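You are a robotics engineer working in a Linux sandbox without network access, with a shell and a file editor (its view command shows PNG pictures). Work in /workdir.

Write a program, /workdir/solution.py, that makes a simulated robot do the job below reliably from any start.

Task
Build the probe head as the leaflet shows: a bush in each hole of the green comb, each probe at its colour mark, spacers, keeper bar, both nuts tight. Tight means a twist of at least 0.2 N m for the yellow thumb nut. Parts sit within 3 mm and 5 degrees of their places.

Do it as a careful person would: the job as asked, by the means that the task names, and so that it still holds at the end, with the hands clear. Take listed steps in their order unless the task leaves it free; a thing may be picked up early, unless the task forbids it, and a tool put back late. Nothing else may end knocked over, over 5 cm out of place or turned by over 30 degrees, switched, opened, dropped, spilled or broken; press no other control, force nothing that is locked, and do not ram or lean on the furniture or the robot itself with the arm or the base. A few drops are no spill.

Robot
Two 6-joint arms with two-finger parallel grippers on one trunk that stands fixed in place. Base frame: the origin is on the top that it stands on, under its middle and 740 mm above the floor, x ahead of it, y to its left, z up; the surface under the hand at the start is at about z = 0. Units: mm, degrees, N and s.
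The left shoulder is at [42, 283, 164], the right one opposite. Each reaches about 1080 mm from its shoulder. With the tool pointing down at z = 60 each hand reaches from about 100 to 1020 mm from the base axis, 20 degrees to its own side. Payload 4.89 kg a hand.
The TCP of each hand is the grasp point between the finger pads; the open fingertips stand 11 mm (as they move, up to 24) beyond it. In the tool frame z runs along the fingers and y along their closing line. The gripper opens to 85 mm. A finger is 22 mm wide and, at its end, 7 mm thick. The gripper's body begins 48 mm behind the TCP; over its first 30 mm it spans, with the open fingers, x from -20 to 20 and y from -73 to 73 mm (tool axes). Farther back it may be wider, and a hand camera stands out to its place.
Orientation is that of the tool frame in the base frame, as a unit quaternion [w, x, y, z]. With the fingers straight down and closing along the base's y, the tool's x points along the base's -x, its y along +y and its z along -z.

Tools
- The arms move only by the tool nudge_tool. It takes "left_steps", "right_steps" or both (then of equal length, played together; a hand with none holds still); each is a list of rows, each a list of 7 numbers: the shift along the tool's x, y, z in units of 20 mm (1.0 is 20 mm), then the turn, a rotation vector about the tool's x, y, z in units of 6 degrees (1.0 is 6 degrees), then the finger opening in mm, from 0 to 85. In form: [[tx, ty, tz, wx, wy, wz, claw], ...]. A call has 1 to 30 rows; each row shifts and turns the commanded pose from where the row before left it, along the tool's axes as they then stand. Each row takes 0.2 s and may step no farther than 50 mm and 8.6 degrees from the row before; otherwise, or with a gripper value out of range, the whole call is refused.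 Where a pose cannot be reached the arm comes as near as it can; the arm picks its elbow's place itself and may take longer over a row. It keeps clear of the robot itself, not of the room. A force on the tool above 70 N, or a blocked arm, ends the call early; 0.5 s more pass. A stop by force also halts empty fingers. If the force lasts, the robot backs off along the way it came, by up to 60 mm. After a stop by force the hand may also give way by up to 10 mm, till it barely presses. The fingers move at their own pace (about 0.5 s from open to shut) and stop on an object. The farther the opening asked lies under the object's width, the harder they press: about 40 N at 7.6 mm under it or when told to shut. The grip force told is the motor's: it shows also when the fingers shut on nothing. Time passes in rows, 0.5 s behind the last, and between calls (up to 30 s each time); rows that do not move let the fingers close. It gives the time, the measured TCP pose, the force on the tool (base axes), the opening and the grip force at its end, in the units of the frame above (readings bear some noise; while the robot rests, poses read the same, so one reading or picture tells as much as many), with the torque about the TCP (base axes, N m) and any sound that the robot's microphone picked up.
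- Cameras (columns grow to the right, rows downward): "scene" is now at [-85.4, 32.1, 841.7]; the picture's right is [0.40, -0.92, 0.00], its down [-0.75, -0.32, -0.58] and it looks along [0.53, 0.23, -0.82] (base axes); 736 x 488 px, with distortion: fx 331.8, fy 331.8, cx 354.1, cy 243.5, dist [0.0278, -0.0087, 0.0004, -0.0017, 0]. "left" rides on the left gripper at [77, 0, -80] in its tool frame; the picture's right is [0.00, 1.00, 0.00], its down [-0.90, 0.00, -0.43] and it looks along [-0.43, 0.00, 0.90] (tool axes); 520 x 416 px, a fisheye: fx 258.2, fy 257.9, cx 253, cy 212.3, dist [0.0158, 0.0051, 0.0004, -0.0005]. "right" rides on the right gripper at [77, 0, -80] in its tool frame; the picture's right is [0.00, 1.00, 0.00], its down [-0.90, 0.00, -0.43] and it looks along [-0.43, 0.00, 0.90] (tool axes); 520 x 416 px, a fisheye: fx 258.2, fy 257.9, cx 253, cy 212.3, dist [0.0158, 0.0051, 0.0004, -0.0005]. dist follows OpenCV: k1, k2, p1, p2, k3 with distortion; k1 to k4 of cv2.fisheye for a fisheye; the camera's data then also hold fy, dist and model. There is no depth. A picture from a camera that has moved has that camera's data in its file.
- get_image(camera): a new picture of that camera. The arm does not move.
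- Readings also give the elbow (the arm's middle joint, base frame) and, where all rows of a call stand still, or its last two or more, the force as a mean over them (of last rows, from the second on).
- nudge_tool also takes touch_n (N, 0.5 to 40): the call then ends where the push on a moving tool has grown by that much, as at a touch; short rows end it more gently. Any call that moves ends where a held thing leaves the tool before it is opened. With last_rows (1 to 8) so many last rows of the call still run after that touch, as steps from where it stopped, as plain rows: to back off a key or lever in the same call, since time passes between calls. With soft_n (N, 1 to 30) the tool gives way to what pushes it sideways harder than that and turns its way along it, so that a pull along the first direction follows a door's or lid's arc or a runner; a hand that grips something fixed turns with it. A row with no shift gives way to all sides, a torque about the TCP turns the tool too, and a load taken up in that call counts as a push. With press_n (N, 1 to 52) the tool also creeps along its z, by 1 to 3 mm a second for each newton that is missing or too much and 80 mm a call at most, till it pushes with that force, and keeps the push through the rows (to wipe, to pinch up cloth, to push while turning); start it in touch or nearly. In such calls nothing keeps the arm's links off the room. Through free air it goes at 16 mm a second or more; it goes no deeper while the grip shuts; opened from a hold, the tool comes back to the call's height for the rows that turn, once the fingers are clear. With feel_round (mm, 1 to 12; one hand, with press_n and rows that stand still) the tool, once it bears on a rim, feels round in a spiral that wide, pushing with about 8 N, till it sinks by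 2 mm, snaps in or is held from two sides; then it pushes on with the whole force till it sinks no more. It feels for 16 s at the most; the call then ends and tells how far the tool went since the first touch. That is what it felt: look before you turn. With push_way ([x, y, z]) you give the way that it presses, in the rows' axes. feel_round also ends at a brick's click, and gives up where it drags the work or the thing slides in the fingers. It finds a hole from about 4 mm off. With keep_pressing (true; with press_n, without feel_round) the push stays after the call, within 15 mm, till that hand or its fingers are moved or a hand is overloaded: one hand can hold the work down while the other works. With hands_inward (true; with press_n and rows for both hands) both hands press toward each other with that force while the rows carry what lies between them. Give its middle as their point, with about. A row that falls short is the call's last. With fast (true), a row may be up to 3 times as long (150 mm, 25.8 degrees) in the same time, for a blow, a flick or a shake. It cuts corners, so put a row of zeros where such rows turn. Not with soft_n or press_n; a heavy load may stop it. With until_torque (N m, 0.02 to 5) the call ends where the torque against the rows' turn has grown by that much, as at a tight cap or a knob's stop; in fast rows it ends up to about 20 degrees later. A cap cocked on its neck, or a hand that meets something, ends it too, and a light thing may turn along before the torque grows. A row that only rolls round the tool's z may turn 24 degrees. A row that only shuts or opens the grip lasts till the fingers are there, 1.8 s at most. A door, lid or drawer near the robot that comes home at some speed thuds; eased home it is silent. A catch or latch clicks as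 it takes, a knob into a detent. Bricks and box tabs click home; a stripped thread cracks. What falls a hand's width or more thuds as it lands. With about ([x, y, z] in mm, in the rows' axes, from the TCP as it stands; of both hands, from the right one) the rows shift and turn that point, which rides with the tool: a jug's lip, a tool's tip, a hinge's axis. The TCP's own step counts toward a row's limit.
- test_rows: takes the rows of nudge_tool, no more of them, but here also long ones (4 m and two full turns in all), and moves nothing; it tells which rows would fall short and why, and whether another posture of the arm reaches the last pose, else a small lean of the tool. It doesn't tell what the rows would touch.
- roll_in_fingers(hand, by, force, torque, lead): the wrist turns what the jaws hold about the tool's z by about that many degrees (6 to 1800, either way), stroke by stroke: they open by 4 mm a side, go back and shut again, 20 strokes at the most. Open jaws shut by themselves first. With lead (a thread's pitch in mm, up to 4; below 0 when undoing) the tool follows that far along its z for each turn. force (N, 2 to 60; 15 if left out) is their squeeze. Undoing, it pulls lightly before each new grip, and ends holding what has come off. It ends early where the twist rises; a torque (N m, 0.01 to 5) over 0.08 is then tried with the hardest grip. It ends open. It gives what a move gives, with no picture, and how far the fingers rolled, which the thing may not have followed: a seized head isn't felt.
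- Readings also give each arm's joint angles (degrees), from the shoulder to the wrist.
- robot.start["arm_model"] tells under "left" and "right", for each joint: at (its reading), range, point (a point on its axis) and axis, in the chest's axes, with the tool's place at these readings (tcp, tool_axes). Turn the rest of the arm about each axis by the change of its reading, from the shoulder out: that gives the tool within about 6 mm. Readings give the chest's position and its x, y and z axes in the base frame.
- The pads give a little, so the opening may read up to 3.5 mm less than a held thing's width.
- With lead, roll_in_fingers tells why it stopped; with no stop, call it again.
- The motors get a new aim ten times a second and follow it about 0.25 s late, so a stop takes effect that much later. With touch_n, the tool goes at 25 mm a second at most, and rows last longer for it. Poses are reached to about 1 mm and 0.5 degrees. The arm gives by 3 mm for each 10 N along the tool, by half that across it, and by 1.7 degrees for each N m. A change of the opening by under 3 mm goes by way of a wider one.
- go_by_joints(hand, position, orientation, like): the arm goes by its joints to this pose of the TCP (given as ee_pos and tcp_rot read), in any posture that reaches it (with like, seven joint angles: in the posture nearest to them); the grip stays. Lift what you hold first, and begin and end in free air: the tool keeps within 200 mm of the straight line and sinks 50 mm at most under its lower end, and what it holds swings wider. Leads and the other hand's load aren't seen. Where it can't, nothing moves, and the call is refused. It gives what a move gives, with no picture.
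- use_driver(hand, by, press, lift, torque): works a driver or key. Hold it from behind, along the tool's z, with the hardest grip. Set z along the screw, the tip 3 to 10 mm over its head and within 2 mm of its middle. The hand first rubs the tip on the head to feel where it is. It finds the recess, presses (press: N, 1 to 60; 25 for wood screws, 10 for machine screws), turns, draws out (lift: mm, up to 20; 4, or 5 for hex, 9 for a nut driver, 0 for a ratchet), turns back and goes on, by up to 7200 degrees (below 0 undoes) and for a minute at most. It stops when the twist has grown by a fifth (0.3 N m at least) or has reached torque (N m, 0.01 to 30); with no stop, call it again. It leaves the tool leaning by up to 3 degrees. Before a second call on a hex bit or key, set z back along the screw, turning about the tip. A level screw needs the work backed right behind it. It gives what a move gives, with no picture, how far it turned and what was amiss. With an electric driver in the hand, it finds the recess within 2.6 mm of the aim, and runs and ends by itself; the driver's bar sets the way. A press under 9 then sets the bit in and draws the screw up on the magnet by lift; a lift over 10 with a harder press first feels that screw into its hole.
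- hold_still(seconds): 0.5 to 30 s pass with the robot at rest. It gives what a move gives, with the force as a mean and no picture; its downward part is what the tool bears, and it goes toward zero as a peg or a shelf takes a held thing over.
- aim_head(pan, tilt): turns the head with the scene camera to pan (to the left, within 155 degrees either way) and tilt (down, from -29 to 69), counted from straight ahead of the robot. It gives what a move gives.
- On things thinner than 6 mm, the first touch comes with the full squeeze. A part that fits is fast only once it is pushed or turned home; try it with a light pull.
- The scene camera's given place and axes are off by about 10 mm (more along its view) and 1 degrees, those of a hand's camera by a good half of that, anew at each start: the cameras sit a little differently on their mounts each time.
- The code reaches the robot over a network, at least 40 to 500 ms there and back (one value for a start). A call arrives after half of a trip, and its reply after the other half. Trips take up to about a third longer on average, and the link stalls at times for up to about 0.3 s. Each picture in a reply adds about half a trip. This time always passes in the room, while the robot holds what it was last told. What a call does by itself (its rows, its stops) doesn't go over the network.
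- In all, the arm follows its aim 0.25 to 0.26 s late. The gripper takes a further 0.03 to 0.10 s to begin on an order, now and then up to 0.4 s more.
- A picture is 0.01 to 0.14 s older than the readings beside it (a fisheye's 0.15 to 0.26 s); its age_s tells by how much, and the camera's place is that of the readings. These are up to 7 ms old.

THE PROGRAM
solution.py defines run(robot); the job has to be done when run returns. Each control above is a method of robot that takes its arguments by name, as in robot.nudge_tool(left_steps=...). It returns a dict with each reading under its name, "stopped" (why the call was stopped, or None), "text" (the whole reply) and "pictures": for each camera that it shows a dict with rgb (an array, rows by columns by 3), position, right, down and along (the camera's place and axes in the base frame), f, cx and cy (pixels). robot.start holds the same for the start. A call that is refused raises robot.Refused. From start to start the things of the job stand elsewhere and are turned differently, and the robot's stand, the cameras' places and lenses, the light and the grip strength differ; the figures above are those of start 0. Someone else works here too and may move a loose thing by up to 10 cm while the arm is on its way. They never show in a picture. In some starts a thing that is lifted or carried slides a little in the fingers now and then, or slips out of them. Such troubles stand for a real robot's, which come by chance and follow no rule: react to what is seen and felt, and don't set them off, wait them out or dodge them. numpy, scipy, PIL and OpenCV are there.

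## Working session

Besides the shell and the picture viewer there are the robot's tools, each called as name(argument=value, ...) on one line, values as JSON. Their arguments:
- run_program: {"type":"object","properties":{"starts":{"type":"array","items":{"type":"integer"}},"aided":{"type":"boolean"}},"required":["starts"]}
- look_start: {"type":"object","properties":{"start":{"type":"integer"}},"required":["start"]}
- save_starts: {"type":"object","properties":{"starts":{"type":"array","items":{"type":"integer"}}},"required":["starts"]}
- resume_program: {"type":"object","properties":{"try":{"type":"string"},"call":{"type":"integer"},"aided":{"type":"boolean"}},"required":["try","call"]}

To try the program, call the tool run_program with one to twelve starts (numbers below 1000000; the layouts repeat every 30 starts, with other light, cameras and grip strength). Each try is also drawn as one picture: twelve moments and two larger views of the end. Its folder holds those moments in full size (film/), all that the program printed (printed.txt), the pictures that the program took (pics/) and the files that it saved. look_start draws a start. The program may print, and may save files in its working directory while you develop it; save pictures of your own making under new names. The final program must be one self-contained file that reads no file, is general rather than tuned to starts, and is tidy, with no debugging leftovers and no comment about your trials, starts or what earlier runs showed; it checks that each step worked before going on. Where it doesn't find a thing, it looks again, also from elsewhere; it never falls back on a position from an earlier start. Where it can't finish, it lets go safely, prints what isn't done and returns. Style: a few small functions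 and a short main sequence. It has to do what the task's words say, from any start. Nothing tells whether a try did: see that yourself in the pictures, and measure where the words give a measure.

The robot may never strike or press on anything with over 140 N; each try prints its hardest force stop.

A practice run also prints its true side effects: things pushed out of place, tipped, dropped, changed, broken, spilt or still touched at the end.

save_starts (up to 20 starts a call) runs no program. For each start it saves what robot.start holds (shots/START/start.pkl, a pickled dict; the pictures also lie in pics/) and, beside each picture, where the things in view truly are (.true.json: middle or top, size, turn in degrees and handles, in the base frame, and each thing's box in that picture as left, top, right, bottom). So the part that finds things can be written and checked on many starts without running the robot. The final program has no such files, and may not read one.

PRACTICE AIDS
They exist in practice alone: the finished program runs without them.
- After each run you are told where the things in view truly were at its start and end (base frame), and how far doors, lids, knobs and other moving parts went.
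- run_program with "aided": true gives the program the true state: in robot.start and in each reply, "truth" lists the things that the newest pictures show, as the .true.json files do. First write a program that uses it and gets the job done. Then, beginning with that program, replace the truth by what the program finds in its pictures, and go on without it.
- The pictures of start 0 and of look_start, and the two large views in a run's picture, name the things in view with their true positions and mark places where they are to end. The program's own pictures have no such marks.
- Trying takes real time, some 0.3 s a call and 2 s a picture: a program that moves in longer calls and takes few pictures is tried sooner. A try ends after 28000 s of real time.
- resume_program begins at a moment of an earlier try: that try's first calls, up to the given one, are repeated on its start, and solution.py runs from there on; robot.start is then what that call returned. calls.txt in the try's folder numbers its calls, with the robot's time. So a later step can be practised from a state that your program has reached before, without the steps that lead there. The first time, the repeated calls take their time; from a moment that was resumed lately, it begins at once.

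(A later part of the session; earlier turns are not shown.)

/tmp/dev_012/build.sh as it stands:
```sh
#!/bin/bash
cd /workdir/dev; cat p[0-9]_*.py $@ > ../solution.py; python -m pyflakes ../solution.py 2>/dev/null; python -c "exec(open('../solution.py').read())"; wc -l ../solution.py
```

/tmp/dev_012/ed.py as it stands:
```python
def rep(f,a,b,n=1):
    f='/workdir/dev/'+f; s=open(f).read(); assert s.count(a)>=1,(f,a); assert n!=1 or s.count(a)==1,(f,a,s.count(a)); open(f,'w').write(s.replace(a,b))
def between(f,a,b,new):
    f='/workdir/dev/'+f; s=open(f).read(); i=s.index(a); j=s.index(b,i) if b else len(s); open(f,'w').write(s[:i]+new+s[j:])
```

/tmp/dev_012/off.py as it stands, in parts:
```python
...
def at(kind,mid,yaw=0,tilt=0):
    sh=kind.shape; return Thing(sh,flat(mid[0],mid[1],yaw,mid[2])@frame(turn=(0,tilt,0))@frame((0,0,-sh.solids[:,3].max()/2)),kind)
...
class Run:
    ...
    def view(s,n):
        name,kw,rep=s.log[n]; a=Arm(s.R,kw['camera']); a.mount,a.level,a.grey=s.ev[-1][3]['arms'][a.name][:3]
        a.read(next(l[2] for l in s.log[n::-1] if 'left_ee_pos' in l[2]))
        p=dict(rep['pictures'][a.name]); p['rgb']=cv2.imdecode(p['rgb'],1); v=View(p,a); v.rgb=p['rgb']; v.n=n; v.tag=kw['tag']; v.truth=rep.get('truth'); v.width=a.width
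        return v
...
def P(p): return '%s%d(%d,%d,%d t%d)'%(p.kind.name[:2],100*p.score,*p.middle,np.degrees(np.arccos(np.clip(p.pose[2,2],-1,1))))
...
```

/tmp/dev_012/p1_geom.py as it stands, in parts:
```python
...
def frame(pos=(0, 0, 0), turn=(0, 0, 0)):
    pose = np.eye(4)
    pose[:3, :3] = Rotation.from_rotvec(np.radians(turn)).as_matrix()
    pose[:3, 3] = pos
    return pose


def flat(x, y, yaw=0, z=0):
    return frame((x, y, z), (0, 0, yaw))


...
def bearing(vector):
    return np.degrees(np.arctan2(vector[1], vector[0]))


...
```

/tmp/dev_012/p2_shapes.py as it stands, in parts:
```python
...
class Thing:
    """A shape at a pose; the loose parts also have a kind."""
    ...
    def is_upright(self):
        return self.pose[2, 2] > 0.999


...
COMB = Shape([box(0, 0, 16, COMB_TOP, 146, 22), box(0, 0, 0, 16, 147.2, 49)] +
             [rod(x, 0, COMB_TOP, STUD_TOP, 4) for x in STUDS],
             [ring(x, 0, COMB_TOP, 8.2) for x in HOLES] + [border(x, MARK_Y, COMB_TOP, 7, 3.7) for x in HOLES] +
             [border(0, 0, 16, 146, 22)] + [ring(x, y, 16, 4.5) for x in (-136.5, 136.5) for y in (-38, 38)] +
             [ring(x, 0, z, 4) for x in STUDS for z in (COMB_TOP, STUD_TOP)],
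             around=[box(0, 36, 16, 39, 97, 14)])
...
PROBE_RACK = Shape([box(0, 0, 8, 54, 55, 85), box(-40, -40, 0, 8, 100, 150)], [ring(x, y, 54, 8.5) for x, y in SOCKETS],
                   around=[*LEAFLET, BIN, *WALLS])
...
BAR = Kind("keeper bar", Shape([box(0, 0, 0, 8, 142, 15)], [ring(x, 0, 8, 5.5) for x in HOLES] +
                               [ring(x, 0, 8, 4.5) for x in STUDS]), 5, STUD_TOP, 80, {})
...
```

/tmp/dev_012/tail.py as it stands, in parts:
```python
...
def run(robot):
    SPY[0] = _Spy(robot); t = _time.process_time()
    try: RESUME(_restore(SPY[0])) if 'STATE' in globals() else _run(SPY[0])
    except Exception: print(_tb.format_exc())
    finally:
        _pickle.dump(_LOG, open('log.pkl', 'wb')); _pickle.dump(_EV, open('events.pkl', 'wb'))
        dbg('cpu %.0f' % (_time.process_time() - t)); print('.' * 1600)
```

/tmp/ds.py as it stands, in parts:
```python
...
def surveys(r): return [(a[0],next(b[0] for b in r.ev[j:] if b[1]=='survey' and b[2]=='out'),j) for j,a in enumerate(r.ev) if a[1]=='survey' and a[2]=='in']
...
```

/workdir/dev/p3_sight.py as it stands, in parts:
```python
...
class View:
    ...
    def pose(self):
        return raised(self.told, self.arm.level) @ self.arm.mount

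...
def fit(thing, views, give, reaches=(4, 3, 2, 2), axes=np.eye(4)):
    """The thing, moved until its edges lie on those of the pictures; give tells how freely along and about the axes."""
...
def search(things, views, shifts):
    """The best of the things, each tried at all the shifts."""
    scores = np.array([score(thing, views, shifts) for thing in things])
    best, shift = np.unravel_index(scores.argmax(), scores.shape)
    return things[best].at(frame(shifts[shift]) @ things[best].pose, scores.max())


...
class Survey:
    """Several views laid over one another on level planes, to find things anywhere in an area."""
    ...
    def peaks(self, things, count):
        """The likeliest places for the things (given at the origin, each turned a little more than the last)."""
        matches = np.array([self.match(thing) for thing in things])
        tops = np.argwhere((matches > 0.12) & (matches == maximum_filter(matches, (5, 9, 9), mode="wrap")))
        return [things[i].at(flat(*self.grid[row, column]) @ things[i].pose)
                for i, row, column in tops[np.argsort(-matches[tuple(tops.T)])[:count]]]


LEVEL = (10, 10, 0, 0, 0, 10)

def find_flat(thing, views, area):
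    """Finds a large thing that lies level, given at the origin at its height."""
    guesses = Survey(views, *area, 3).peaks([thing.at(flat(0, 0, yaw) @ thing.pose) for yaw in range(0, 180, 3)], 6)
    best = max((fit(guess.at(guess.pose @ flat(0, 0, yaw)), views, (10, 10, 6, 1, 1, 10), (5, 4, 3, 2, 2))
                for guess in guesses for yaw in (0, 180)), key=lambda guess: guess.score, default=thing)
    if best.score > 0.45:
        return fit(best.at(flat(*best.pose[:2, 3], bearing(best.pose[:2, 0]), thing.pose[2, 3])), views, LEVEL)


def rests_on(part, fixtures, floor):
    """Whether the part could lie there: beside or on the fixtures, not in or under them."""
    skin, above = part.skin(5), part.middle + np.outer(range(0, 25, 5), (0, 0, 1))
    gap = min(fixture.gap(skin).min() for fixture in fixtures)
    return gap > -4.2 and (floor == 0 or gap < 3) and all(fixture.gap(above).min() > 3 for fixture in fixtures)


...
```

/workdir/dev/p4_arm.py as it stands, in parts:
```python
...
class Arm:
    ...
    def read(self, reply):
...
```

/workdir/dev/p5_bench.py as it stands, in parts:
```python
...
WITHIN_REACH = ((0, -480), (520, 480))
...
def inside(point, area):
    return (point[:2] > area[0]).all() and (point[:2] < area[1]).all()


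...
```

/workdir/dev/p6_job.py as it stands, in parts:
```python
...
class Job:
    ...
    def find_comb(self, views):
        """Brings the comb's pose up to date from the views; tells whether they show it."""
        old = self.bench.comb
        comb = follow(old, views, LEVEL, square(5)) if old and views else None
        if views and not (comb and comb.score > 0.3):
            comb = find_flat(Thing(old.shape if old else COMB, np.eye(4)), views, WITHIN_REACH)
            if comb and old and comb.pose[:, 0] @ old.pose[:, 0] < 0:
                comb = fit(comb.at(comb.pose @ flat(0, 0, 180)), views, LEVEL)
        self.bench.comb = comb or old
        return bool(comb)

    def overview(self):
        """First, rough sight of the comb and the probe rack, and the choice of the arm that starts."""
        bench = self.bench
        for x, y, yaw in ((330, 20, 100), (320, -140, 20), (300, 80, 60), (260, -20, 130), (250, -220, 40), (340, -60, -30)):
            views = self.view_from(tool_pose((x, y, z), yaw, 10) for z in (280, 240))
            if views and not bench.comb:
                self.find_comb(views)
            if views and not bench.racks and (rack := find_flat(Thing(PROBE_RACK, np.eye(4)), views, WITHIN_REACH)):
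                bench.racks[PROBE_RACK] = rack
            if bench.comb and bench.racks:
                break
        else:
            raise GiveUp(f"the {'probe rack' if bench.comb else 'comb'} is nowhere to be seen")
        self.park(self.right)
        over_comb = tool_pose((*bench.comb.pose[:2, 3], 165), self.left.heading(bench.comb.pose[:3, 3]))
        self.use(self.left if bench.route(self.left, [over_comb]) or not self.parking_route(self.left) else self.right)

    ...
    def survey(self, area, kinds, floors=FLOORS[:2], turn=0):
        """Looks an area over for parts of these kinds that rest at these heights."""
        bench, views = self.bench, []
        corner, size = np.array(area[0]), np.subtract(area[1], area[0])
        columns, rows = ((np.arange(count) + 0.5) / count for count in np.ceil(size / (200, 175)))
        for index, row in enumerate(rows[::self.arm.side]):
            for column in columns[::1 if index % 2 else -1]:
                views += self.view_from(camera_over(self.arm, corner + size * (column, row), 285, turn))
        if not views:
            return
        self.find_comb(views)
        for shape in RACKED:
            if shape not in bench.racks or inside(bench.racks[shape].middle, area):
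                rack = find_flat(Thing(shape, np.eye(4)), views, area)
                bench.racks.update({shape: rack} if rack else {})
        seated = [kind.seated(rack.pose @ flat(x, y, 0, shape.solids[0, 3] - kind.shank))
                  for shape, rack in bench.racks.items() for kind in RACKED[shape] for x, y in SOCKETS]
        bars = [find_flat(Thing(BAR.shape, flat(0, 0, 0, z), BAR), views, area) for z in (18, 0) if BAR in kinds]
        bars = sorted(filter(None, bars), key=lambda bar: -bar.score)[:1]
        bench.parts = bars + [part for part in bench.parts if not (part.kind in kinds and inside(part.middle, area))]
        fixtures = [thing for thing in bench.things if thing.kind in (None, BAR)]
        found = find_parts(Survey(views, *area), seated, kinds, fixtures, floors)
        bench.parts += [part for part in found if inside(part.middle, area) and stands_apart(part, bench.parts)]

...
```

View /tmp/a.png

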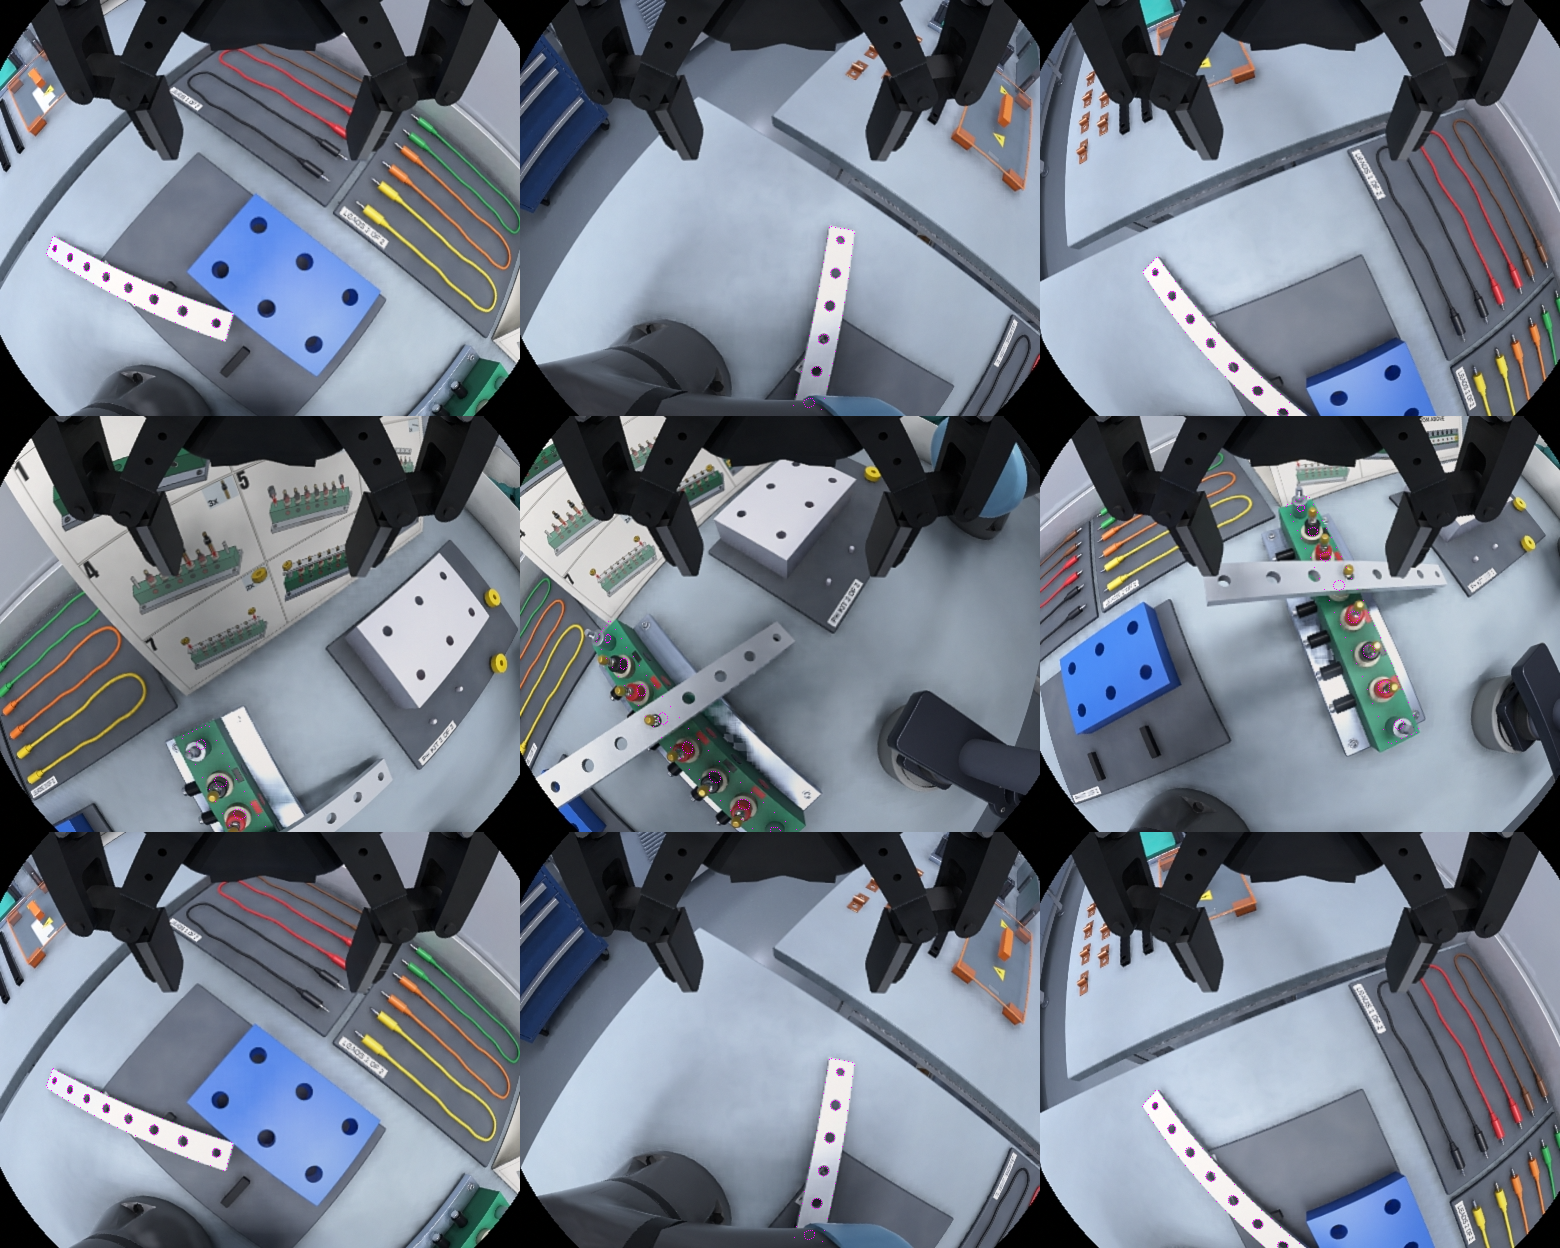

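```bash
cd /workdir/dev; export OMP_NUM_THREADS=1; cat > /tmp/t8.py <<'E'
exec(open("/workdir/dev/off.py").read())
r=Run('012_start6')
ns=[n for n in r.pics if 806<n<=818]; vs=[r.view(n) for n in ns]; eyes=np.array([v.pose[:2,3] for v in vs]); area=np.array([eyes.min(0)-90,eyes.max(0)+90])
t=time.time(); res=[]
for v in vs:
  S=Survey([v],*area,3)
  for z in (10,40,70):
    thing=Thing(BAR.shape,flat(0,0,0,z),BAR)
    gs=S.peaks([thing.at(flat(0,0,yaw)@thing.pose) for yaw in range(0,180,3)],3)
    for g in gs:
      for tilt in (-20,0,20):
        a=fit(g.at(g.pose@frame(turn=(0,tilt,0))),[v],(20,10,20,8,8,10),(8,6,4,3,2)); b=fit(a,vs,(20,10,20,8,8,10),(8,6,4,3,2))
        res.append((b.score,v.n,z,tilt,P(g),round(bearing(g.pose[:,0])),P(a),P(b)))
for x in sorted(res,reverse=True)[:6]: print(x)
print(time.time()-t)
print([x[1:] for x in res if abs(x[5]-77)<8 and x[3]==0])
E
python /tmp/t8.py
```

```text
(np.float64(0.7257237261646288), 812, 70, -20, 'ke0(234,105,74 t0)', 72, 'ke78(232,105,80 t24)', 'ke72(232,105,80 t24)')
(np.float64(0.5971402178533941), 812, 40, -20, 'ke0(231,75,44 t0)', 72, 'ke48(228,74,58 t22)', 'ke59(225,73,65 t24)')
(np.float64(0.5964430313753972), 812, 70, -20, 'ke0(222,72,74 t0)', 72, 'ke61(225,73,66 t22)', 'ke59(225,73,65 t24)')
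(np.float64(0.4788836979936952), 812, 40, -20, 'ke0(219,42,44 t0)', 72, 'ke53(218,41,48 t22)', 'ke47(217,41,50 t24)')
(np.float64(0.19184232698194528), 809, 40, 0, 'ke0(405,141,44 t0)', 90, 'ke12(406,142,35 t15)', 'ke19(406,143,29 t27)')
(np.float64(0.16988517713918758), 812, 70, 0, 'ke0(246,138,74 t0)', 69, 'ke31(247,138,73 t2)', 'ke16(247,138,75 t5)')
8.654234886169434
[(812, 40, 0, 'ke0(219,42,44 t0)', 72, 'ke27(218,40,48 t7)', 'ke15(219,39,46 t22)'), (812, 40, 0, 'ke0(231,75,44 t0)', 72, 'ke24(231,74,40 t3)', 'ke15(231,74,43 t11)'), (812, 70, 0, 'ke0(234,105,74 t0)', 72, 'ke29(234,105,73 t6)', 'ke15(234,105,71 t9)'), (812, 70, 0, 'ke0(222,72,74 t0)', 72, 'ke26(221,70,77 t3)', 'ke12(222,70,76 t7)')]
```

```bash
cd /workdir/dev; export OMP_NUM_THREADS=1; cat > /tmp/m9.py <<'E'
exec(open('/workdir/dev/ed.py').read())
between('p3_sight.py','def find_flat','def rests_on','''def find_flat(shape, views, area):
    """Finds a large thing that stands on the bench, or None."""
    guesses = Survey(views, *area, 3).peaks([Thing(shape, flat(0, 0, yaw)) for yaw in range(0, 180, 3)], 6)
    best = max((fit(guess.at(guess.pose @ flat(0, 0, yaw)), views, (10, 10, 6, 1, 1, 10), (5, 4, 3, 2, 2))
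                for guess in guesses for yaw in (0, 180)), key=lambda guess: guess.score, default=None)
    if best and best.score > 0.45:
        return fit(best.at(flat(*best.pose[:2, 3], bearing(best.pose[:2, 0]))), views, LEVEL)


def find_bar(views, area):
    """Finds the keeper bar, which may lean on something, or None."""
    best, freely = None, functools.partial(fit, give=(20, 10, 20, 8, 8, 10), reaches=(8, 6, 4, 3, 2))
    for z, view in itertools.product((15, 45, 70), views):
        guesses = Survey([view], *area, 3).peaks([Thing(BAR.shape, flat(0, 0, yaw, z), BAR) for yaw in range(0, 180, 3)], 3)
        for guess, tilt in itertools.product(guesses, (0, -20, 20)):
            bar = freely(freely(guess.at(guess.pose @ frame(turn=(0, tilt, 0))), [view]), views)
            best = bar if bar.score > (best.score if best else 0.4) else best
        if best:
            return fit(search([best], views, np.outer(range(-108, 109, 36), best.pose[:3, 0])), views, (3, 3, 3, 2, 2, 3))


''')
rep('p6_job.py','find_flat(Thing(old.shape if old else COMB, np.eye(4)), views, WITHIN_REACH)','find_flat(old.shape if old else COMB, views, WITHIN_REACH)')
rep('p6_job.py','find_flat(Thing(PROBE_RACK, np.eye(4)), views','find_flat(PROBE_RACK, views')
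rep('p6_job.py','find_flat(Thing(shape, np.eye(4)), views, area)','find_flat(shape, views, area)')
between('p6_job.py','        bars = [find_flat','        fixtures = [','''        bench.parts = [part for part in bench.parts if not (part.kind in kinds and inside(part.middle, area))]
        if BAR in kinds and (bar := find_bar(views, area)):
            bench.parts = [bar] + [part for part in bench.parts if part.kind is not BAR]
''')
E
python /tmp/m9.py; ./build.sh tail.py; cat > /tmp/t8.py <<'E'
exec(open("/workdir/dev/off.py").read())
exec(open('/tmp/ds.py').read().split('import os')[1].split("if __name")[0])
for name,ids in (('012_start6',(0,1,2,-1,-9)),('012_start1',(0,)),('012_start2',(0,1)),('012_start9',(0,1)),('012_start15',(0,)),('012_start11',(0,1)),('012_start12',(0,1))):
  r=Run(name)
  for i in ids:
    a,b,j=surveys(r)[i]; ns=[n for n in r.pics if a<n<=b]; vs=[r.view(n) for n in ns]; eyes=np.array([v.pose[:2,3] for v in vs]); area=np.array([eyes.min(0)-90,eyes.max(0)+90]); t=time.time()
    bar=find_bar(vs,area); tr=[(t['centre'],t['tilt']) for l in r.log[a+1:b+1] for t in l[2].get('truth') or [] if 'keeper' in t['name']][:1]
    print(name,i,len(vs),bar and (P(bar),bar.middle),tr,'%.0fs'%(time.time()-t))
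E
python /tmp/t8.py
```

```text
1507 ../solution.py
012_start6 0 5 None [([198.0, 455.0, 22.0], 0)] 15s
012_start6 1 6 ('ke85(197,453,22 t1)', array([197.33, 453.82,  22.49])) [([198.0, 455.0, 22.0], 0)] 3s
012_start6 2 5 None [([198.0, 455.0, 22.0], 0)] 13s
012_start6 -1 4 ('ke72(232,105,80 t24)', array([232.94, 105.14,  80.35])) [([233.0, 106.0, 80.0], 24)] 10s
012_start6 -9 3 ('ke84(170,557,18 t6)', array([170.28, 557.97,  18.19])) [([171.0, 559.0, 18.0], 6)] 1s
012_start1 0 6 ('ke86(246,455,23 t2)', array([246.66, 455.85,  23.2 ])) [([248.0, 455.0, 22.0], 0)] 3s
012_start2 0 5 None [([298.0, 555.0, 22.0], 0)] 14s
012_start2 1 6 ('ke87(298,554,22 t1)', array([298.84, 554.13,  22.24])) [([298.0, 555.0, 22.0], 0)] 2s
012_start9 0 5 None [([298.0, 555.0, 22.0], 0)] 11s
012_start9 1 6 ('ke89(298,554,22 t0)', array([298.17, 554.62,  22.58])) [([298.0, 555.0, 22.0], 0)] 2s
012_start15 0 6 ('ke87(292,609,22 t1)', array([292.88, 609.81,  22.89])) [([292.0, 609.0, 22.0], 0)] 1s
012_start11 0 6 None [([290.0, 550.0, 22.0], 0)] 16s
012_start11 1 6 ('ke89(290,548,22 t2)', array([290.68, 548.85,  22.73])) [([290.0, 550.0, 22.0], 0)] 2s
012_start12 0 6 ('ke88(299,455,22 t1)', array([299.12, 455.  ,  22.71])) [([298.0, 455.0, 22.0], 0)] 4s
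012_start12 1 6 ('ke90(298,455,22 t1)', array([298.83, 455.21,  22.57])) [([298.0, 455.0, 22.0], 0)] 2s
```

```bash
cd /workdir/dev; sed -i 's/return self.pose\[2, 2\] > 0.999/return self.pose[2, 2] > 0.995/' p2_shapes.py; sed -i "s/print('.' \* 1600)/print('.' * 1900)/" tail.py; ./build.sh tail.py
```

```text
1507 ../solution.py
```

run_program(starts=[1,5,6,10,15,3,4,8,13,14,17,18], aided=true)

```text
start 1: the program ran to its end; ended at 348 s after 679 calls; force stops 4, the hardest at 186 N; side effects: pressed on the robot itself with the arm or base; pressed on kitting bench with the arm or base; picture: runs/013_start1/film.png
truly, at the start (base frame, mm): green probe comb middle [244.0, 66.0, 49.0], turned -8.0 degrees; insulating bush middle [350.0, 515.0, 27.0], turned -83.0 degrees; red contact probe middle [318.0, -105.0, 50.0], turned -90.0 degrees; insulating bush middle [318.0, 415.0, 29.0], turned -90.0 degrees; black contact probe middle [378.0, -105.0, 50.0], turned -90.0 degrees; insulating bush middle [337.0, 296.0, 19.0], turned 159.0 degrees; red contact probe middle [318.0, -165.0, 50.0], turned -90.0 degrees; insulating bush middle [426.0, 538.0, 10.0], turned 151.0 degrees; black contact probe middle [378.0, -165.0, 50.0], turned -90.0 degrees; insulating bush middle [443.0, 440.0, 19.0], turned -14.0 degrees; red contact probe middle [318.0, -225.0, 50.0], turned -90.0 degrees; insulating bush middle [418.0, 280.0, 10.0], turned 99.0 degrees; black contact probe middle [378.0, -225.0, 50.0], turned -90.0 degrees; keeper bar middle [248.0, 455.0, 22.0], turned -90.0 degrees; steel spacer middle [109.0, -51.0, 12.0], turned -17.0 degrees; steel spacer middle [245.0, -129.0, 20.0], turned 170.0 degrees
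truly, at the end (base frame, mm): green probe comb middle [305.0, -70.0, 49.0], turned 6.0 degrees; insulating bush middle [322.0, -69.0, 47.0], turned -106.0 degrees; red contact probe middle [345.0, -172.0, 50.0], turned -120.0 degrees; insulating bush middle [216.0, -80.0, 47.0], turned -107.0 degrees; black contact probe middle [405.0, -170.0, 50.0], turned -71.0 degrees; insulating bush middle [288.0, -73.0, 47.0], turned 164.0 degrees; red contact probe middle [348.0, -233.0, 50.0], turned -60.0 degrees; insulating bush middle [426.0, 538.0, 10.0], turned 151.0 degrees; black contact probe middle [408.0, -229.0, 50.0], turned -104.0 degrees; insulating bush middle [252.0, -76.0, 47.0], turned -61.0 degrees; red contact probe middle [351.0, -292.0, 50.0], turned -101.0 degrees; insulating bush middle [359.0, -65.0, 47.0], turned -106.0 degrees; black contact probe middle [411.0, -288.0, 50.0], turned -74.0 degrees; keeper bar middle [248.0, 455.0, 22.0], turned -90.0 degrees; steel spacer middle [109.0, -51.0, 12.0], turned -17.0 degrees; steel spacer middle [293.0, -215.0, 16.0], turned 33.0 degrees
18, 19, 20, 21, 22, 23, 24, 25, 26, 27, 28, 29, 30 (row 1: 
   #677 test ['park']: left hand would fall short: row 1, 2, 3, 4, 5, 6, 7, 8, 9, 10, 11, 12, 13, 14, 15, 16, 17, 18, 19, 20, 21, 22, 23, 24, 25, 26, 27, 28, 29, 30 (row 1: 
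   #678 test ['park']: left hand would fall short: row 1, 2, 3, 4, 5, 6, 7, 8, 9, 10, 11, 12, 13, 14, 15, 16, 17, 18, 19, 20, 21, 22, 23, 24, 25, 26, 27, 28, 29, 30 (row 1: 
   #679 test ['park']: left hand would fall short: row 1, 2, 3, 4, 5, 6, 7, 8, 9, 10, 11, 12, 13, 14, 15, 16, 17, 18, 19, 20, 21, 22, 23, 24, 25, 26, 27, 28, 29, 30 (row 1: 
#679 336s cpu 91
............................................................................................................................................................................................................................................................................................................................................................................................................................................................................................................................................................................................................................................................................................................................................................................................................................................................................................................................................................................................................................................................................................................................................................................................................................................................................................................................................................................................................................................................................................................................................................................................................................................................................................................................................................................................................................................................................................................................................................................

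start 5: the program ran to its end; ended at 1215 s after 560 calls; force stops 0; side effects: none; picture: runs/013_start5/film.png
truly, at the start (base frame, mm): green probe comb middle [329.0, 218.0, 49.0], turned -102.0 degrees; insulating bush middle [368.0, 575.0, 29.0], turned -90.0 degrees; red contact probe middle [368.0, -5.0, 50.0], turned -90.0 degrees; insulating bush middle [368.0, 515.0, 29.0], turned -90.0 degrees; black contact probe middle [428.0, -5.0, 50.0], turned -90.0 degrees; insulating bush middle [368.0, 455.0, 29.0], turned -90.0 degrees; red contact probe middle [368.0, -65.0, 50.0], turned -90.0 degrees; insulating bush middle [461.0, 568.0, 29.0], turned -153.0 degrees; black contact probe middle [428.0, -65.0, 50.0], turned -90.0 degrees; insulating bush middle [428.0, 515.0, 29.0], turned -90.0 degrees; red contact probe middle [368.0, -125.0, 50.0], turned -90.0 degrees; insulating bush middle [475.0, 407.0, 19.0], turned 133.0 degrees; black contact probe middle [428.0, -125.0, 50.0], turned -90.0 degrees; keeper bar middle [298.0, 555.0, 22.0], turned -90.0 degrees; steel spacer middle [312.0, 14.0, 20.0], turned -37.0 degrees; steel spacer middle [241.0, -71.0, 8.0], turned 88.0 degrees
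truly, at the end (base frame, mm): green probe comb middle [328.0, 219.0, 49.0], turned -103.0 degrees; red contact probe middle [316.0, 166.0, 62.0], turned -50.0 degrees; black contact probe middle [323.0, 201.0, 62.0], turned -46.0 degrees; insulating bush middle [309.0, 132.0, 47.0], turned 55.0 degrees; black contact probe middle [340.0, 271.0, 62.0], turned -60.0 degrees; red contact probe middle [332.0, 236.0, 62.0], turned -45.0 degrees; black contact probe middle [309.0, 132.0, 62.0], turned -28.0 degrees; keeper bar middle [327.0, 219.0, 84.0], turned 77.0 degrees; steel spacer middle [300.0, 94.0, 68.0], turned -35.0 degrees; yellow thumb nut middle [300.0, 94.0, 96.0], turned 13.0 degrees; yellow thumb nut middle [356.0, 344.0, 96.0], turned 170.0 degrees; teal t-shirt middle [330.0, -478.0, 48.0], its own corners (two of the hem, then the upper outer ends) [[339.0, -572.0, 7.0], [312.0, -468.0, 6.0], [460.0, -559.0, 16.0], [271.0, -547.0, 5.0]], the middle of its top edge [363.0, -368.0, 9.0], 12% lying open; laundry bin middle [353.0, -470.0, 45.0], turned 0.0 degrees; probe kit board middle [358.0, -105.0, 27.0], turned -90.0 degrees
 since the first touch: [-0.7, 0.9, 0.2] | stopped in row 5 (left hand): it sank and bears again, or is held from two sides; the commanded pose is now the measured one
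   #553 1120s ['screw_down'] roll_ z 121.9 [-0.4  0.2  0.2] fingers rolled: 1160.0 | strokes: 7
   #554 1198s ['screw_down'] roll_ z 119.3 [ 0.2 -0.3 -1. ] fingers rolled: 1044.0 | strokes: 8 | stopped: the twist at the wrist rose to the torque asked for
#554 1198s screw_down ('[299.3  94.3 120.3] yaw -98 p 0.4 l 0.5', [-128, 128]) 
#557 1201s inspect nut [300.8  93.4  87.9] t0 s0.68 
The probe head is built.
#560 1215s cpu 74
............................................................................................................................................................................................................................................................................................................................................................................................................................................................................................................................................................................................................................................................................................................................................................................................................................................................................................................................................................................................................................................................................................................................................................................................................................................................................................................................................................................................................................................................................................................................................................................................................................................................................................................................................................................................................................................................................................................................................................................

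start 6: the program ran to its end; ended at 2187 s after 2451 calls; force stops 0; side effects: none; picture: runs/013_start6/film.png
truly, at the start (base frame, mm): green probe comb middle [135.0, 131.0, 49.0], turned -9.0 degrees; insulating bush middle [268.0, 475.0, 29.0], turned -90.0 degrees; red contact probe middle [268.0, -105.0, 50.0], turned -90.0 degrees; insulating bush middle [268.0, 415.0, 29.0], turned -90.0 degrees; black contact probe middle [328.0, -105.0, 50.0], turned -90.0 degrees; insulating bush middle [268.0, 355.0, 29.0], turned -90.0 degrees; red contact probe middle [268.0, -165.0, 50.0], turned -90.0 degrees; insulating bush middle [374.0, 512.0, 19.0], turned 85.0 degrees; black contact probe middle [328.0, -165.0, 50.0], turned -90.0 degrees; insulating bush middle [368.0, 372.0, 19.0], turned 76.0 degrees; red contact probe middle [268.0, -225.0, 50.0], turned -90.0 degrees; insulating bush middle [387.0, 325.0, 19.0], turned 105.0 degrees; black contact probe middle [328.0, -225.0, 50.0], turned -90.0 degrees; keeper bar middle [198.0, 455.0, 22.0], turned -90.0 degrees; steel spacer middle [93.0, -93.0, 12.0], turned -145.0 degrees; steel spacer middle [188.0, -193.0, 20.0], turned 15.0 degrees
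truly, at the end (base frame, mm): green probe comb middle [222.0, 130.0, 49.0], turned -9.0 degrees; insulating bush middle [169.0, 138.0, 47.0], turned -135.0 degrees; red contact probe middle [205.0, 132.0, 62.0], turned -131.0 degrees; insulating bush middle [275.0, 121.0, 47.0], turned -121.0 degrees; black contact probe middle [310.0, 115.0, 62.0], turned -139.0 degrees; insulating bush middle [133.0, 144.0, 47.0], turned -106.0 degrees; red contact probe middle [133.0, 144.0, 62.0], turned -135.0 degrees; insulating bush middle [240.0, 127.0, 47.0], turned 37.0 degrees; black contact probe middle [169.0, 138.0, 62.0], turned -115.0 degrees; insulating bush middle [310.0, 115.0, 47.0], turned -121.0 degrees; red contact probe middle [276.0, 122.0, 62.0], turned -114.0 degrees; insulating bush middle [205.0, 132.0, 47.0], turned 104.0 degrees; black contact probe middle [240.0, 127.0, 62.0], turned -114.0 degrees; keeper bar middle [198.0, 455.0, 22.0], turned -90.0 degrees; steel spacer middle [348.0, 110.0, 68.0], turned 135.0 degrees; steel spacer middle [96.0, 150.0, 68.0], turned -32.0 degrees
row 24, 25, 26, 27, 28, 29, 30 (row 24: the arm would meet the other arm; short by 15.0 mm and 0.0 degrees; no clear post
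   #2450 test ['fetch']: right hand would fall short: row 24, 25, 26, 27, 28, 29, 30 (row 24: the arm would meet the other arm; short by 15.0 mm and 0.0 degrees; no clear post
   #2451 test ['fetch']: right hand would fall short: row 24, 25, 26, 27, 28, 29, 30 (row 24: the arm would meet the other arm; short by 15.0 mm and 0.0 degrees; no clear post
Trying again: the right hand cannot get at the keeper bar.
Not done: the keeper bar could not be fitted.
#2451 2156s cpu 557
............................................................................................................................................................................................................................................................................................................................................................................................................................................................................................................................................................................................................................................................................................................................................................................................................................................................................................................................................................................................................................................................................................................................................................................................................................................................................................................................................................................................................................................................................................................................................................................................................................................................................................................................................................................................................................................................................................................................................................................

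start 10: the program ran to its end; ended at 1379 s after 749 calls; force stops 0; side effects: none; picture: runs/013_start10/film.png
truly, at the start (base frame, mm): green probe comb middle [247.0, 152.0, 49.0], turned -148.0 degrees; insulating bush middle [391.0, 508.0, 29.0], turned -47.0 degrees; red contact probe middle [368.0, -105.0, 50.0], turned -90.0 degrees; insulating bush middle [368.0, 415.0, 29.0], turned -90.0 degrees; black contact probe middle [428.0, -105.0, 50.0], turned -90.0 degrees; insulating bush middle [368.0, 355.0, 29.0], turned -90.0 degrees; red contact probe middle [368.0, -165.0, 50.0], turned -90.0 degrees; insulating bush middle [473.0, 517.0, 19.0], turned 1.0 degrees; black contact probe middle [428.0, -165.0, 50.0], turned -90.0 degrees; insulating bush middle [487.0, 414.0, 19.0], turned 48.0 degrees; red contact probe middle [368.0, -225.0, 50.0], turned -90.0 degrees; insulating bush middle [431.0, 243.0, 19.0], turned -68.0 degrees; black contact probe middle [428.0, -225.0, 50.0], turned -90.0 degrees; keeper bar middle [298.0, 455.0, 22.0], turned -90.0 degrees; steel spacer middle [285.0, -67.0, 20.0], turned 48.0 degrees; steel spacer middle [203.0, -135.0, 12.0], turned 30.0 degrees
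truly, at the end (base frame, mm): green probe comb middle [245.0, 152.0, 49.0], turned -149.0 degrees; red contact probe middle [260.0, 161.0, 62.0], turned -83.0 degrees; black contact probe middle [169.0, 106.0, 62.0], turned -85.0 degrees; red contact probe middle [323.0, 197.0, 62.0], turned -85.0 degrees; black contact probe middle [291.0, 179.0, 62.0], turned -70.0 degrees; red contact probe middle [200.0, 125.0, 62.0], turned -72.0 degrees; black contact probe middle [230.0, 142.0, 62.0], turned -70.0 degrees; keeper bar middle [246.0, 152.0, 84.0], turned -149.0 degrees; yellow thumb nut middle [355.0, 218.0, 96.0], turned 20.0 degrees; yellow thumb nut middle [135.0, 87.0, 96.0], turned 144.0 degrees; teal t-shirt middle [330.0, -578.0, 48.0], its own corners (two of the hem, then the upper outer ends) [[339.0, -672.0, 7.0], [312.0, -568.0, 6.0], [460.0, -659.0, 16.0], [271.0, -647.0, 5.0]], the middle of its top edge [363.0, -468.0, 9.0], 12% lying open; laundry bin middle [353.0, -570.0, 45.0], turned 0.0 degrees; probe kit board middle [358.0, -205.0, 27.0], turned -90.0 degrees; probe head leaflet middle [592.0, -114.0, 133.0], turned -93.0 degrees
since the first touch: [-0.2, 1.0, -0.4] | stopped in row 5 (left hand): it sank and bears again, or is held from two sides; the commanded pose is now the measured one
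   #738 1280s ['screw_down'] roll_ z 119.9 [0.2 0.  0.3] fingers rolled: 1140.0 | strokes: 7
   #739 1356s ['screw_down'] roll_ z 116.1 [ 0.5 -0.9 -0.7] fingers rolled: 1046.0 | strokes: 8 | stopped: the twist at the wrist rose to the torque asked for
#739 1356s screw_down ('[135.2  86.4 117.2] yaw -149 p 0.3 l -0.6', [-128, 128]) 
#746 1366s inspect nut [135.   86.4  87.8] t0 s0.67 
The probe head is built.
#749 1379s cpu 131
............................................................................................................................................................................................................................................................................................................................................................................................................................................................................................................................................................................................................................................................................................................................................................................................................................................................................................................................................................................................................................................................................................................................................................................................................................................................................................................................................................................................................................................................................................................................................................................................................................................................................................................................................................................................................................................................................................................................................................................

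start 15: the program ran to its end; ended at 1412 s after 669 calls; force stops 0; side effects: none; picture: runs/013_start15/film.png
truly, at the start (base frame, mm): green probe comb middle [314.0, 265.0, 49.0], turned -120.0 degrees; insulating bush middle [361.0, 633.0, 29.0], turned -87.0 degrees; red contact probe middle [368.0, 45.0, 50.0], turned -90.0 degrees; insulating bush middle [364.0, 573.0, 29.0], turned -87.0 degrees; black contact probe middle [428.0, 45.0, 50.0], turned -90.0 degrees; insulating bush middle [406.0, 482.0, 29.0], turned -128.0 degrees; red contact probe middle [368.0, -15.0, 50.0], turned -90.0 degrees; insulating bush middle [421.0, 636.0, 29.0], turned -87.0 degrees; black contact probe middle [428.0, -15.0, 50.0], turned -90.0 degrees; insulating bush middle [463.0, 579.0, 19.0], turned -156.0 degrees; red contact probe middle [368.0, -75.0, 50.0], turned -90.0 degrees; insulating bush middle [472.0, 425.0, 19.0], turned 26.0 degrees; black contact probe middle [428.0, -75.0, 50.0], turned -90.0 degrees; keeper bar middle [292.0, 609.0, 22.0], turned -87.0 degrees; steel spacer middle [278.0, 65.0, 20.0], turned -138.0 degrees; steel spacer middle [320.0, 15.0, 20.0], turned 135.0 degrees
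truly, at the end (base frame, mm): green probe comb middle [312.0, 264.0, 49.0], turned -120.0 degrees; red contact probe middle [285.0, 217.0, 62.0], turned -71.0 degrees; red contact probe middle [321.0, 280.0, 62.0], turned -66.0 degrees; black contact probe middle [303.0, 249.0, 62.0], turned -75.0 degrees; insulating bush middle [267.0, 186.0, 47.0], turned -97.0 degrees; black contact probe middle [267.0, 186.0, 62.0], turned -47.0 degrees; keeper bar middle [312.0, 265.0, 84.0], turned -120.0 degrees; steel spacer middle [248.0, 153.0, 68.0], turned -109.0 degrees; yellow thumb nut middle [248.0, 154.0, 96.0], turned -85.0 degrees; yellow thumb nut middle [376.0, 375.0, 96.0], turned -49.0 degrees; teal t-shirt middle [330.0, -428.0, 48.0], its own corners (two of the hem, then the upper outer ends) [[339.0, -522.0, 7.0], [312.0, -418.0, 6.0], [460.0, -509.0, 16.0], [271.0, -497.0, 5.0]], the middle of its top edge [363.0, -318.0, 9.0], 12% lying open; laundry bin middle [353.0, -420.0, 45.0], turned 0.0 degrees; probe kit board middle [358.0, -55.0, 27.0], turned -90.0 degrees
again, or is held from two sides; the commanded pose is now the measured one
   #662 1309s ['screw_down'] roll_ z 121.1 [ 0.7 -0.1  0.6] fingers rolled: 1050.0 | strokes: 7
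   #663 1369s ['screw_down'] roll_ z 118.5 [ 0.1 -0.8  0.1] fingers rolled: 900.0 | strokes: 6
   #664 1403s ['screw_down'] roll_ z 117.8 [0.6 0.5 0.5] fingers rolled: 248.0 | strokes: 4 | stopped: the twist at the wrist rose to the torque asked for
#664 1403s screw_down ('[248.4 154.  117.5] yaw 73 p 0.9 l 0.2', [-128, 128]) 
#667 1406s inspect nut [249.4 155.   86.7] t0 s0.69 
The probe head is built.
#669 1412s cpu 108
............................................................................................................................................................................................................................................................................................................................................................................................................................................................................................................................................................................................................................................................................................................................................................................................................................................................................................................................................................................................................................................................................................................................................................................................................................................................................................................................................................................................................................................................................................................................................................................................................................................................................................................................................................................................................................................................................................................................................................................

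start 3: the program ran to its end; ended at 1168 s after 571 calls; force stops 0; side effects: none; picture: runs/013_start3/film.png
truly, at the start (base frame, mm): green probe comb middle [288.0, 232.0, 49.0], turned 6.0 degrees; insulating bush middle [346.0, 568.0, 27.0], turned 98.0 degrees; red contact probe middle [368.0, -55.0, 50.0], turned -90.0 degrees; insulating bush middle [368.0, 465.0, 29.0], turned -90.0 degrees; black contact probe middle [428.0, -55.0, 50.0], turned -90.0 degrees; insulating bush middle [368.0, 405.0, 29.0], turned -90.0 degrees; red contact probe middle [368.0, -115.0, 50.0], turned -90.0 degrees; insulating bush middle [475.0, 503.0, 19.0], turned -117.0 degrees; black contact probe middle [428.0, -115.0, 50.0], turned -90.0 degrees; insulating bush middle [428.0, 465.0, 29.0], turned -90.0 degrees; red contact probe middle [368.0, -175.0, 50.0], turned -90.0 degrees; insulating bush middle [491.0, 406.0, 19.0], turned -142.0 degrees; black contact probe middle [428.0, -175.0, 50.0], turned -90.0 degrees; keeper bar middle [298.0, 505.0, 22.0], turned -90.0 degrees; steel spacer middle [106.0, 1.0, 12.0], turned 66.0 degrees; steel spacer middle [165.0, -124.0, 12.0], turned 161.0 degrees
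truly, at the end (base frame, mm): green probe comb middle [319.0, 200.0, 49.0], turned 6.0 degrees; red contact probe middle [371.0, 207.0, 62.0], turned -123.0 degrees; black contact probe middle [336.0, 202.0, 62.0], turned -106.0 degrees; red contact probe middle [301.0, 198.0, 62.0], turned -102.0 degrees; black contact probe middle [264.0, 195.0, 62.0], turned -98.0 degrees; red contact probe middle [230.0, 190.0, 62.0], turned -103.0 degrees; black contact probe middle [408.0, 210.0, 62.0], turned -104.0 degrees; keeper bar middle [318.0, 200.0, 84.0], turned -174.0 degrees; yellow thumb nut middle [192.0, 186.0, 96.0], turned 3.0 degrees; yellow thumb nut middle [446.0, 215.0, 96.0], turned 88.0 degrees; teal t-shirt middle [330.0, -528.0, 48.0], its own corners (two of the hem, then the upper outer ends) [[339.0, -622.0, 7.0], [312.0, -518.0, 6.0], [460.0, -609.0, 16.0], [271.0, -597.0, 5.0]], the middle of its top edge [363.0, -418.0, 9.0], 12% lying open; laundry bin middle [353.0, -520.0, 45.0], turned 0.0 degrees; probe kit board middle [358.0, -155.0, 27.0], turned -90.0 degrees; probe head leaflet middle [577.0, -72.0, 133.0], turned -91.0 degrees
n, or is held from two sides; the commanded pose is now the measured one
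   #564 1067s ['screw_down'] roll_ z 122.6 [-0.2  0.3  0. ] fingers rolled: 1011.0 | strokes: 8
   #565 1135s ['screw_down'] roll_ z 119.6 [ 0.3  0.1 -0.6] fingers rolled: 1080.0 | strokes: 7
   #566 1158s ['screw_down'] roll_ z 119.3 [ 0.8 -0.1 -0.4] fingers rolled: 100.0 | strokes: 3 | stopped: the twist at the wrist rose to the torque asked for
#566 1158s screw_down ('[446.  214.7 119.5] yaw 19 p -0.8 l 0.0', [-128, 128]) 
#569 1161s inspect nut [447.  215.4  88.1] t0 s0.69 
The probe head is built.
#571 1168s cpu 72
..................................................................................................................................................................................................................................................................................................................................................................................................................................................................................................................................................................................................................................................................................................................................................................................................................................................................................................................................................................................................................................................................................................................................................................................................................................................................................................................................................................................................................................................................................................................................................................................................................................................................................................................................................................................................................................................................................................................................................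..........................

start 4: the program ran to its end; ended at 1242 s after 606 calls; force stops 0; side effects: none; picture: runs/013_start4/film.png
truly, at the start (base frame, mm): green probe comb middle [262.0, 197.0, 49.0], turned 175.0 degrees; insulating bush middle [368.0, 475.0, 29.0], turned -90.0 degrees; red contact probe middle [368.0, -105.0, 50.0], turned -90.0 degrees; insulating bush middle [368.0, 415.0, 29.0], turned -90.0 degrees; black contact probe middle [428.0, -105.0, 50.0], turned -90.0 degrees; insulating bush middle [368.0, 355.0, 29.0], turned -90.0 degrees; red contact probe middle [368.0, -165.0, 50.0], turned -90.0 degrees; insulating bush middle [484.0, 487.0, 19.0], turned 144.0 degrees; black contact probe middle [428.0, -165.0, 50.0], turned -90.0 degrees; insulating bush middle [428.0, 415.0, 29.0], turned -90.0 degrees; red contact probe middle [368.0, -225.0, 50.0], turned -90.0 degrees; insulating bush middle [402.0, 296.0, 19.0], turned 88.0 degrees; black contact probe middle [428.0, -225.0, 50.0], turned -90.0 degrees; keeper bar middle [298.0, 455.0, 22.0], turned -90.0 degrees; steel spacer middle [133.0, -56.0, 12.0], turned -72.0 degrees; steel spacer middle [109.0, -199.0, 12.0], turned -68.0 degrees
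truly, at the end (base frame, mm): green probe comb middle [272.0, 157.0, 49.0], turned 175.0 degrees; insulating bush middle [362.0, 149.0, 47.0], turned -117.0 degrees; keeper bar middle [272.0, 157.0, 84.0], turned 175.0 degrees; steel spacer middle [399.0, 145.0, 68.0], turned -130.0 degrees; yellow thumb nut middle [145.0, 168.0, 96.0], turned 153.0 degrees; yellow thumb nut middle [400.0, 145.0, 96.0], turned -143.0 degrees; teal t-shirt middle [330.0, -578.0, 48.0], its own corners (two of the hem, then the upper outer ends) [[339.0, -672.0, 7.0], [312.0, -568.0, 6.0], [460.0, -659.0, 16.0], [271.0, -647.0, 5.0]], the middle of its top edge [363.0, -468.0, 9.0], 12% lying open; laundry bin middle [353.0, -570.0, 45.0], turned 0.0 degrees; probe kit board middle [358.0, -205.0, 27.0], turned -90.0 degrees; probe head leaflet middle [588.0, -105.0, 133.0], turned -90.0 degrees
s again, or is held from two sides; the commanded pose is now the measured one
   #599 1140s ['screw_down'] roll_ z 126.0 [0.1 0.4 0.4] fingers rolled: 980.0 | strokes: 6
   #600 1209s ['screw_down'] roll_ z 122.7 [-0.2  0.3  0.7] fingers rolled: 1080.0 | strokes: 7
   #601 1234s ['screw_down'] roll_ z 122.5 [0.1 0.6 0.4] fingers rolled: 124.0 | strokes: 3 | stopped: the twist at the wrist rose to the torque asked for
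#601 1234s screw_down ('[144.8 168.1 122.4] yaw -5 p -0.9 l -0.8', [-128, 128]) 
#604 1236s inspect nut [145.3 168.1  87. ] t0 s0.67 
The probe head is built.
#606 1242s cpu 82
............................................................................................................................................................................................................................................................................................................................................................................................................................................................................................................................................................................................................................................................................................................................................................................................................................................................................................................................................................................................................................................................................................................................................................................................................................................................................................................................................................................................................................................................................................................................................................................................................................................................................................................................................................................................................................................................................................................................................................................

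start 8: the program ran to its end; ended at 1374 s after 699 calls; force stops 0; side effects: none; picture: runs/013_start8/film.png
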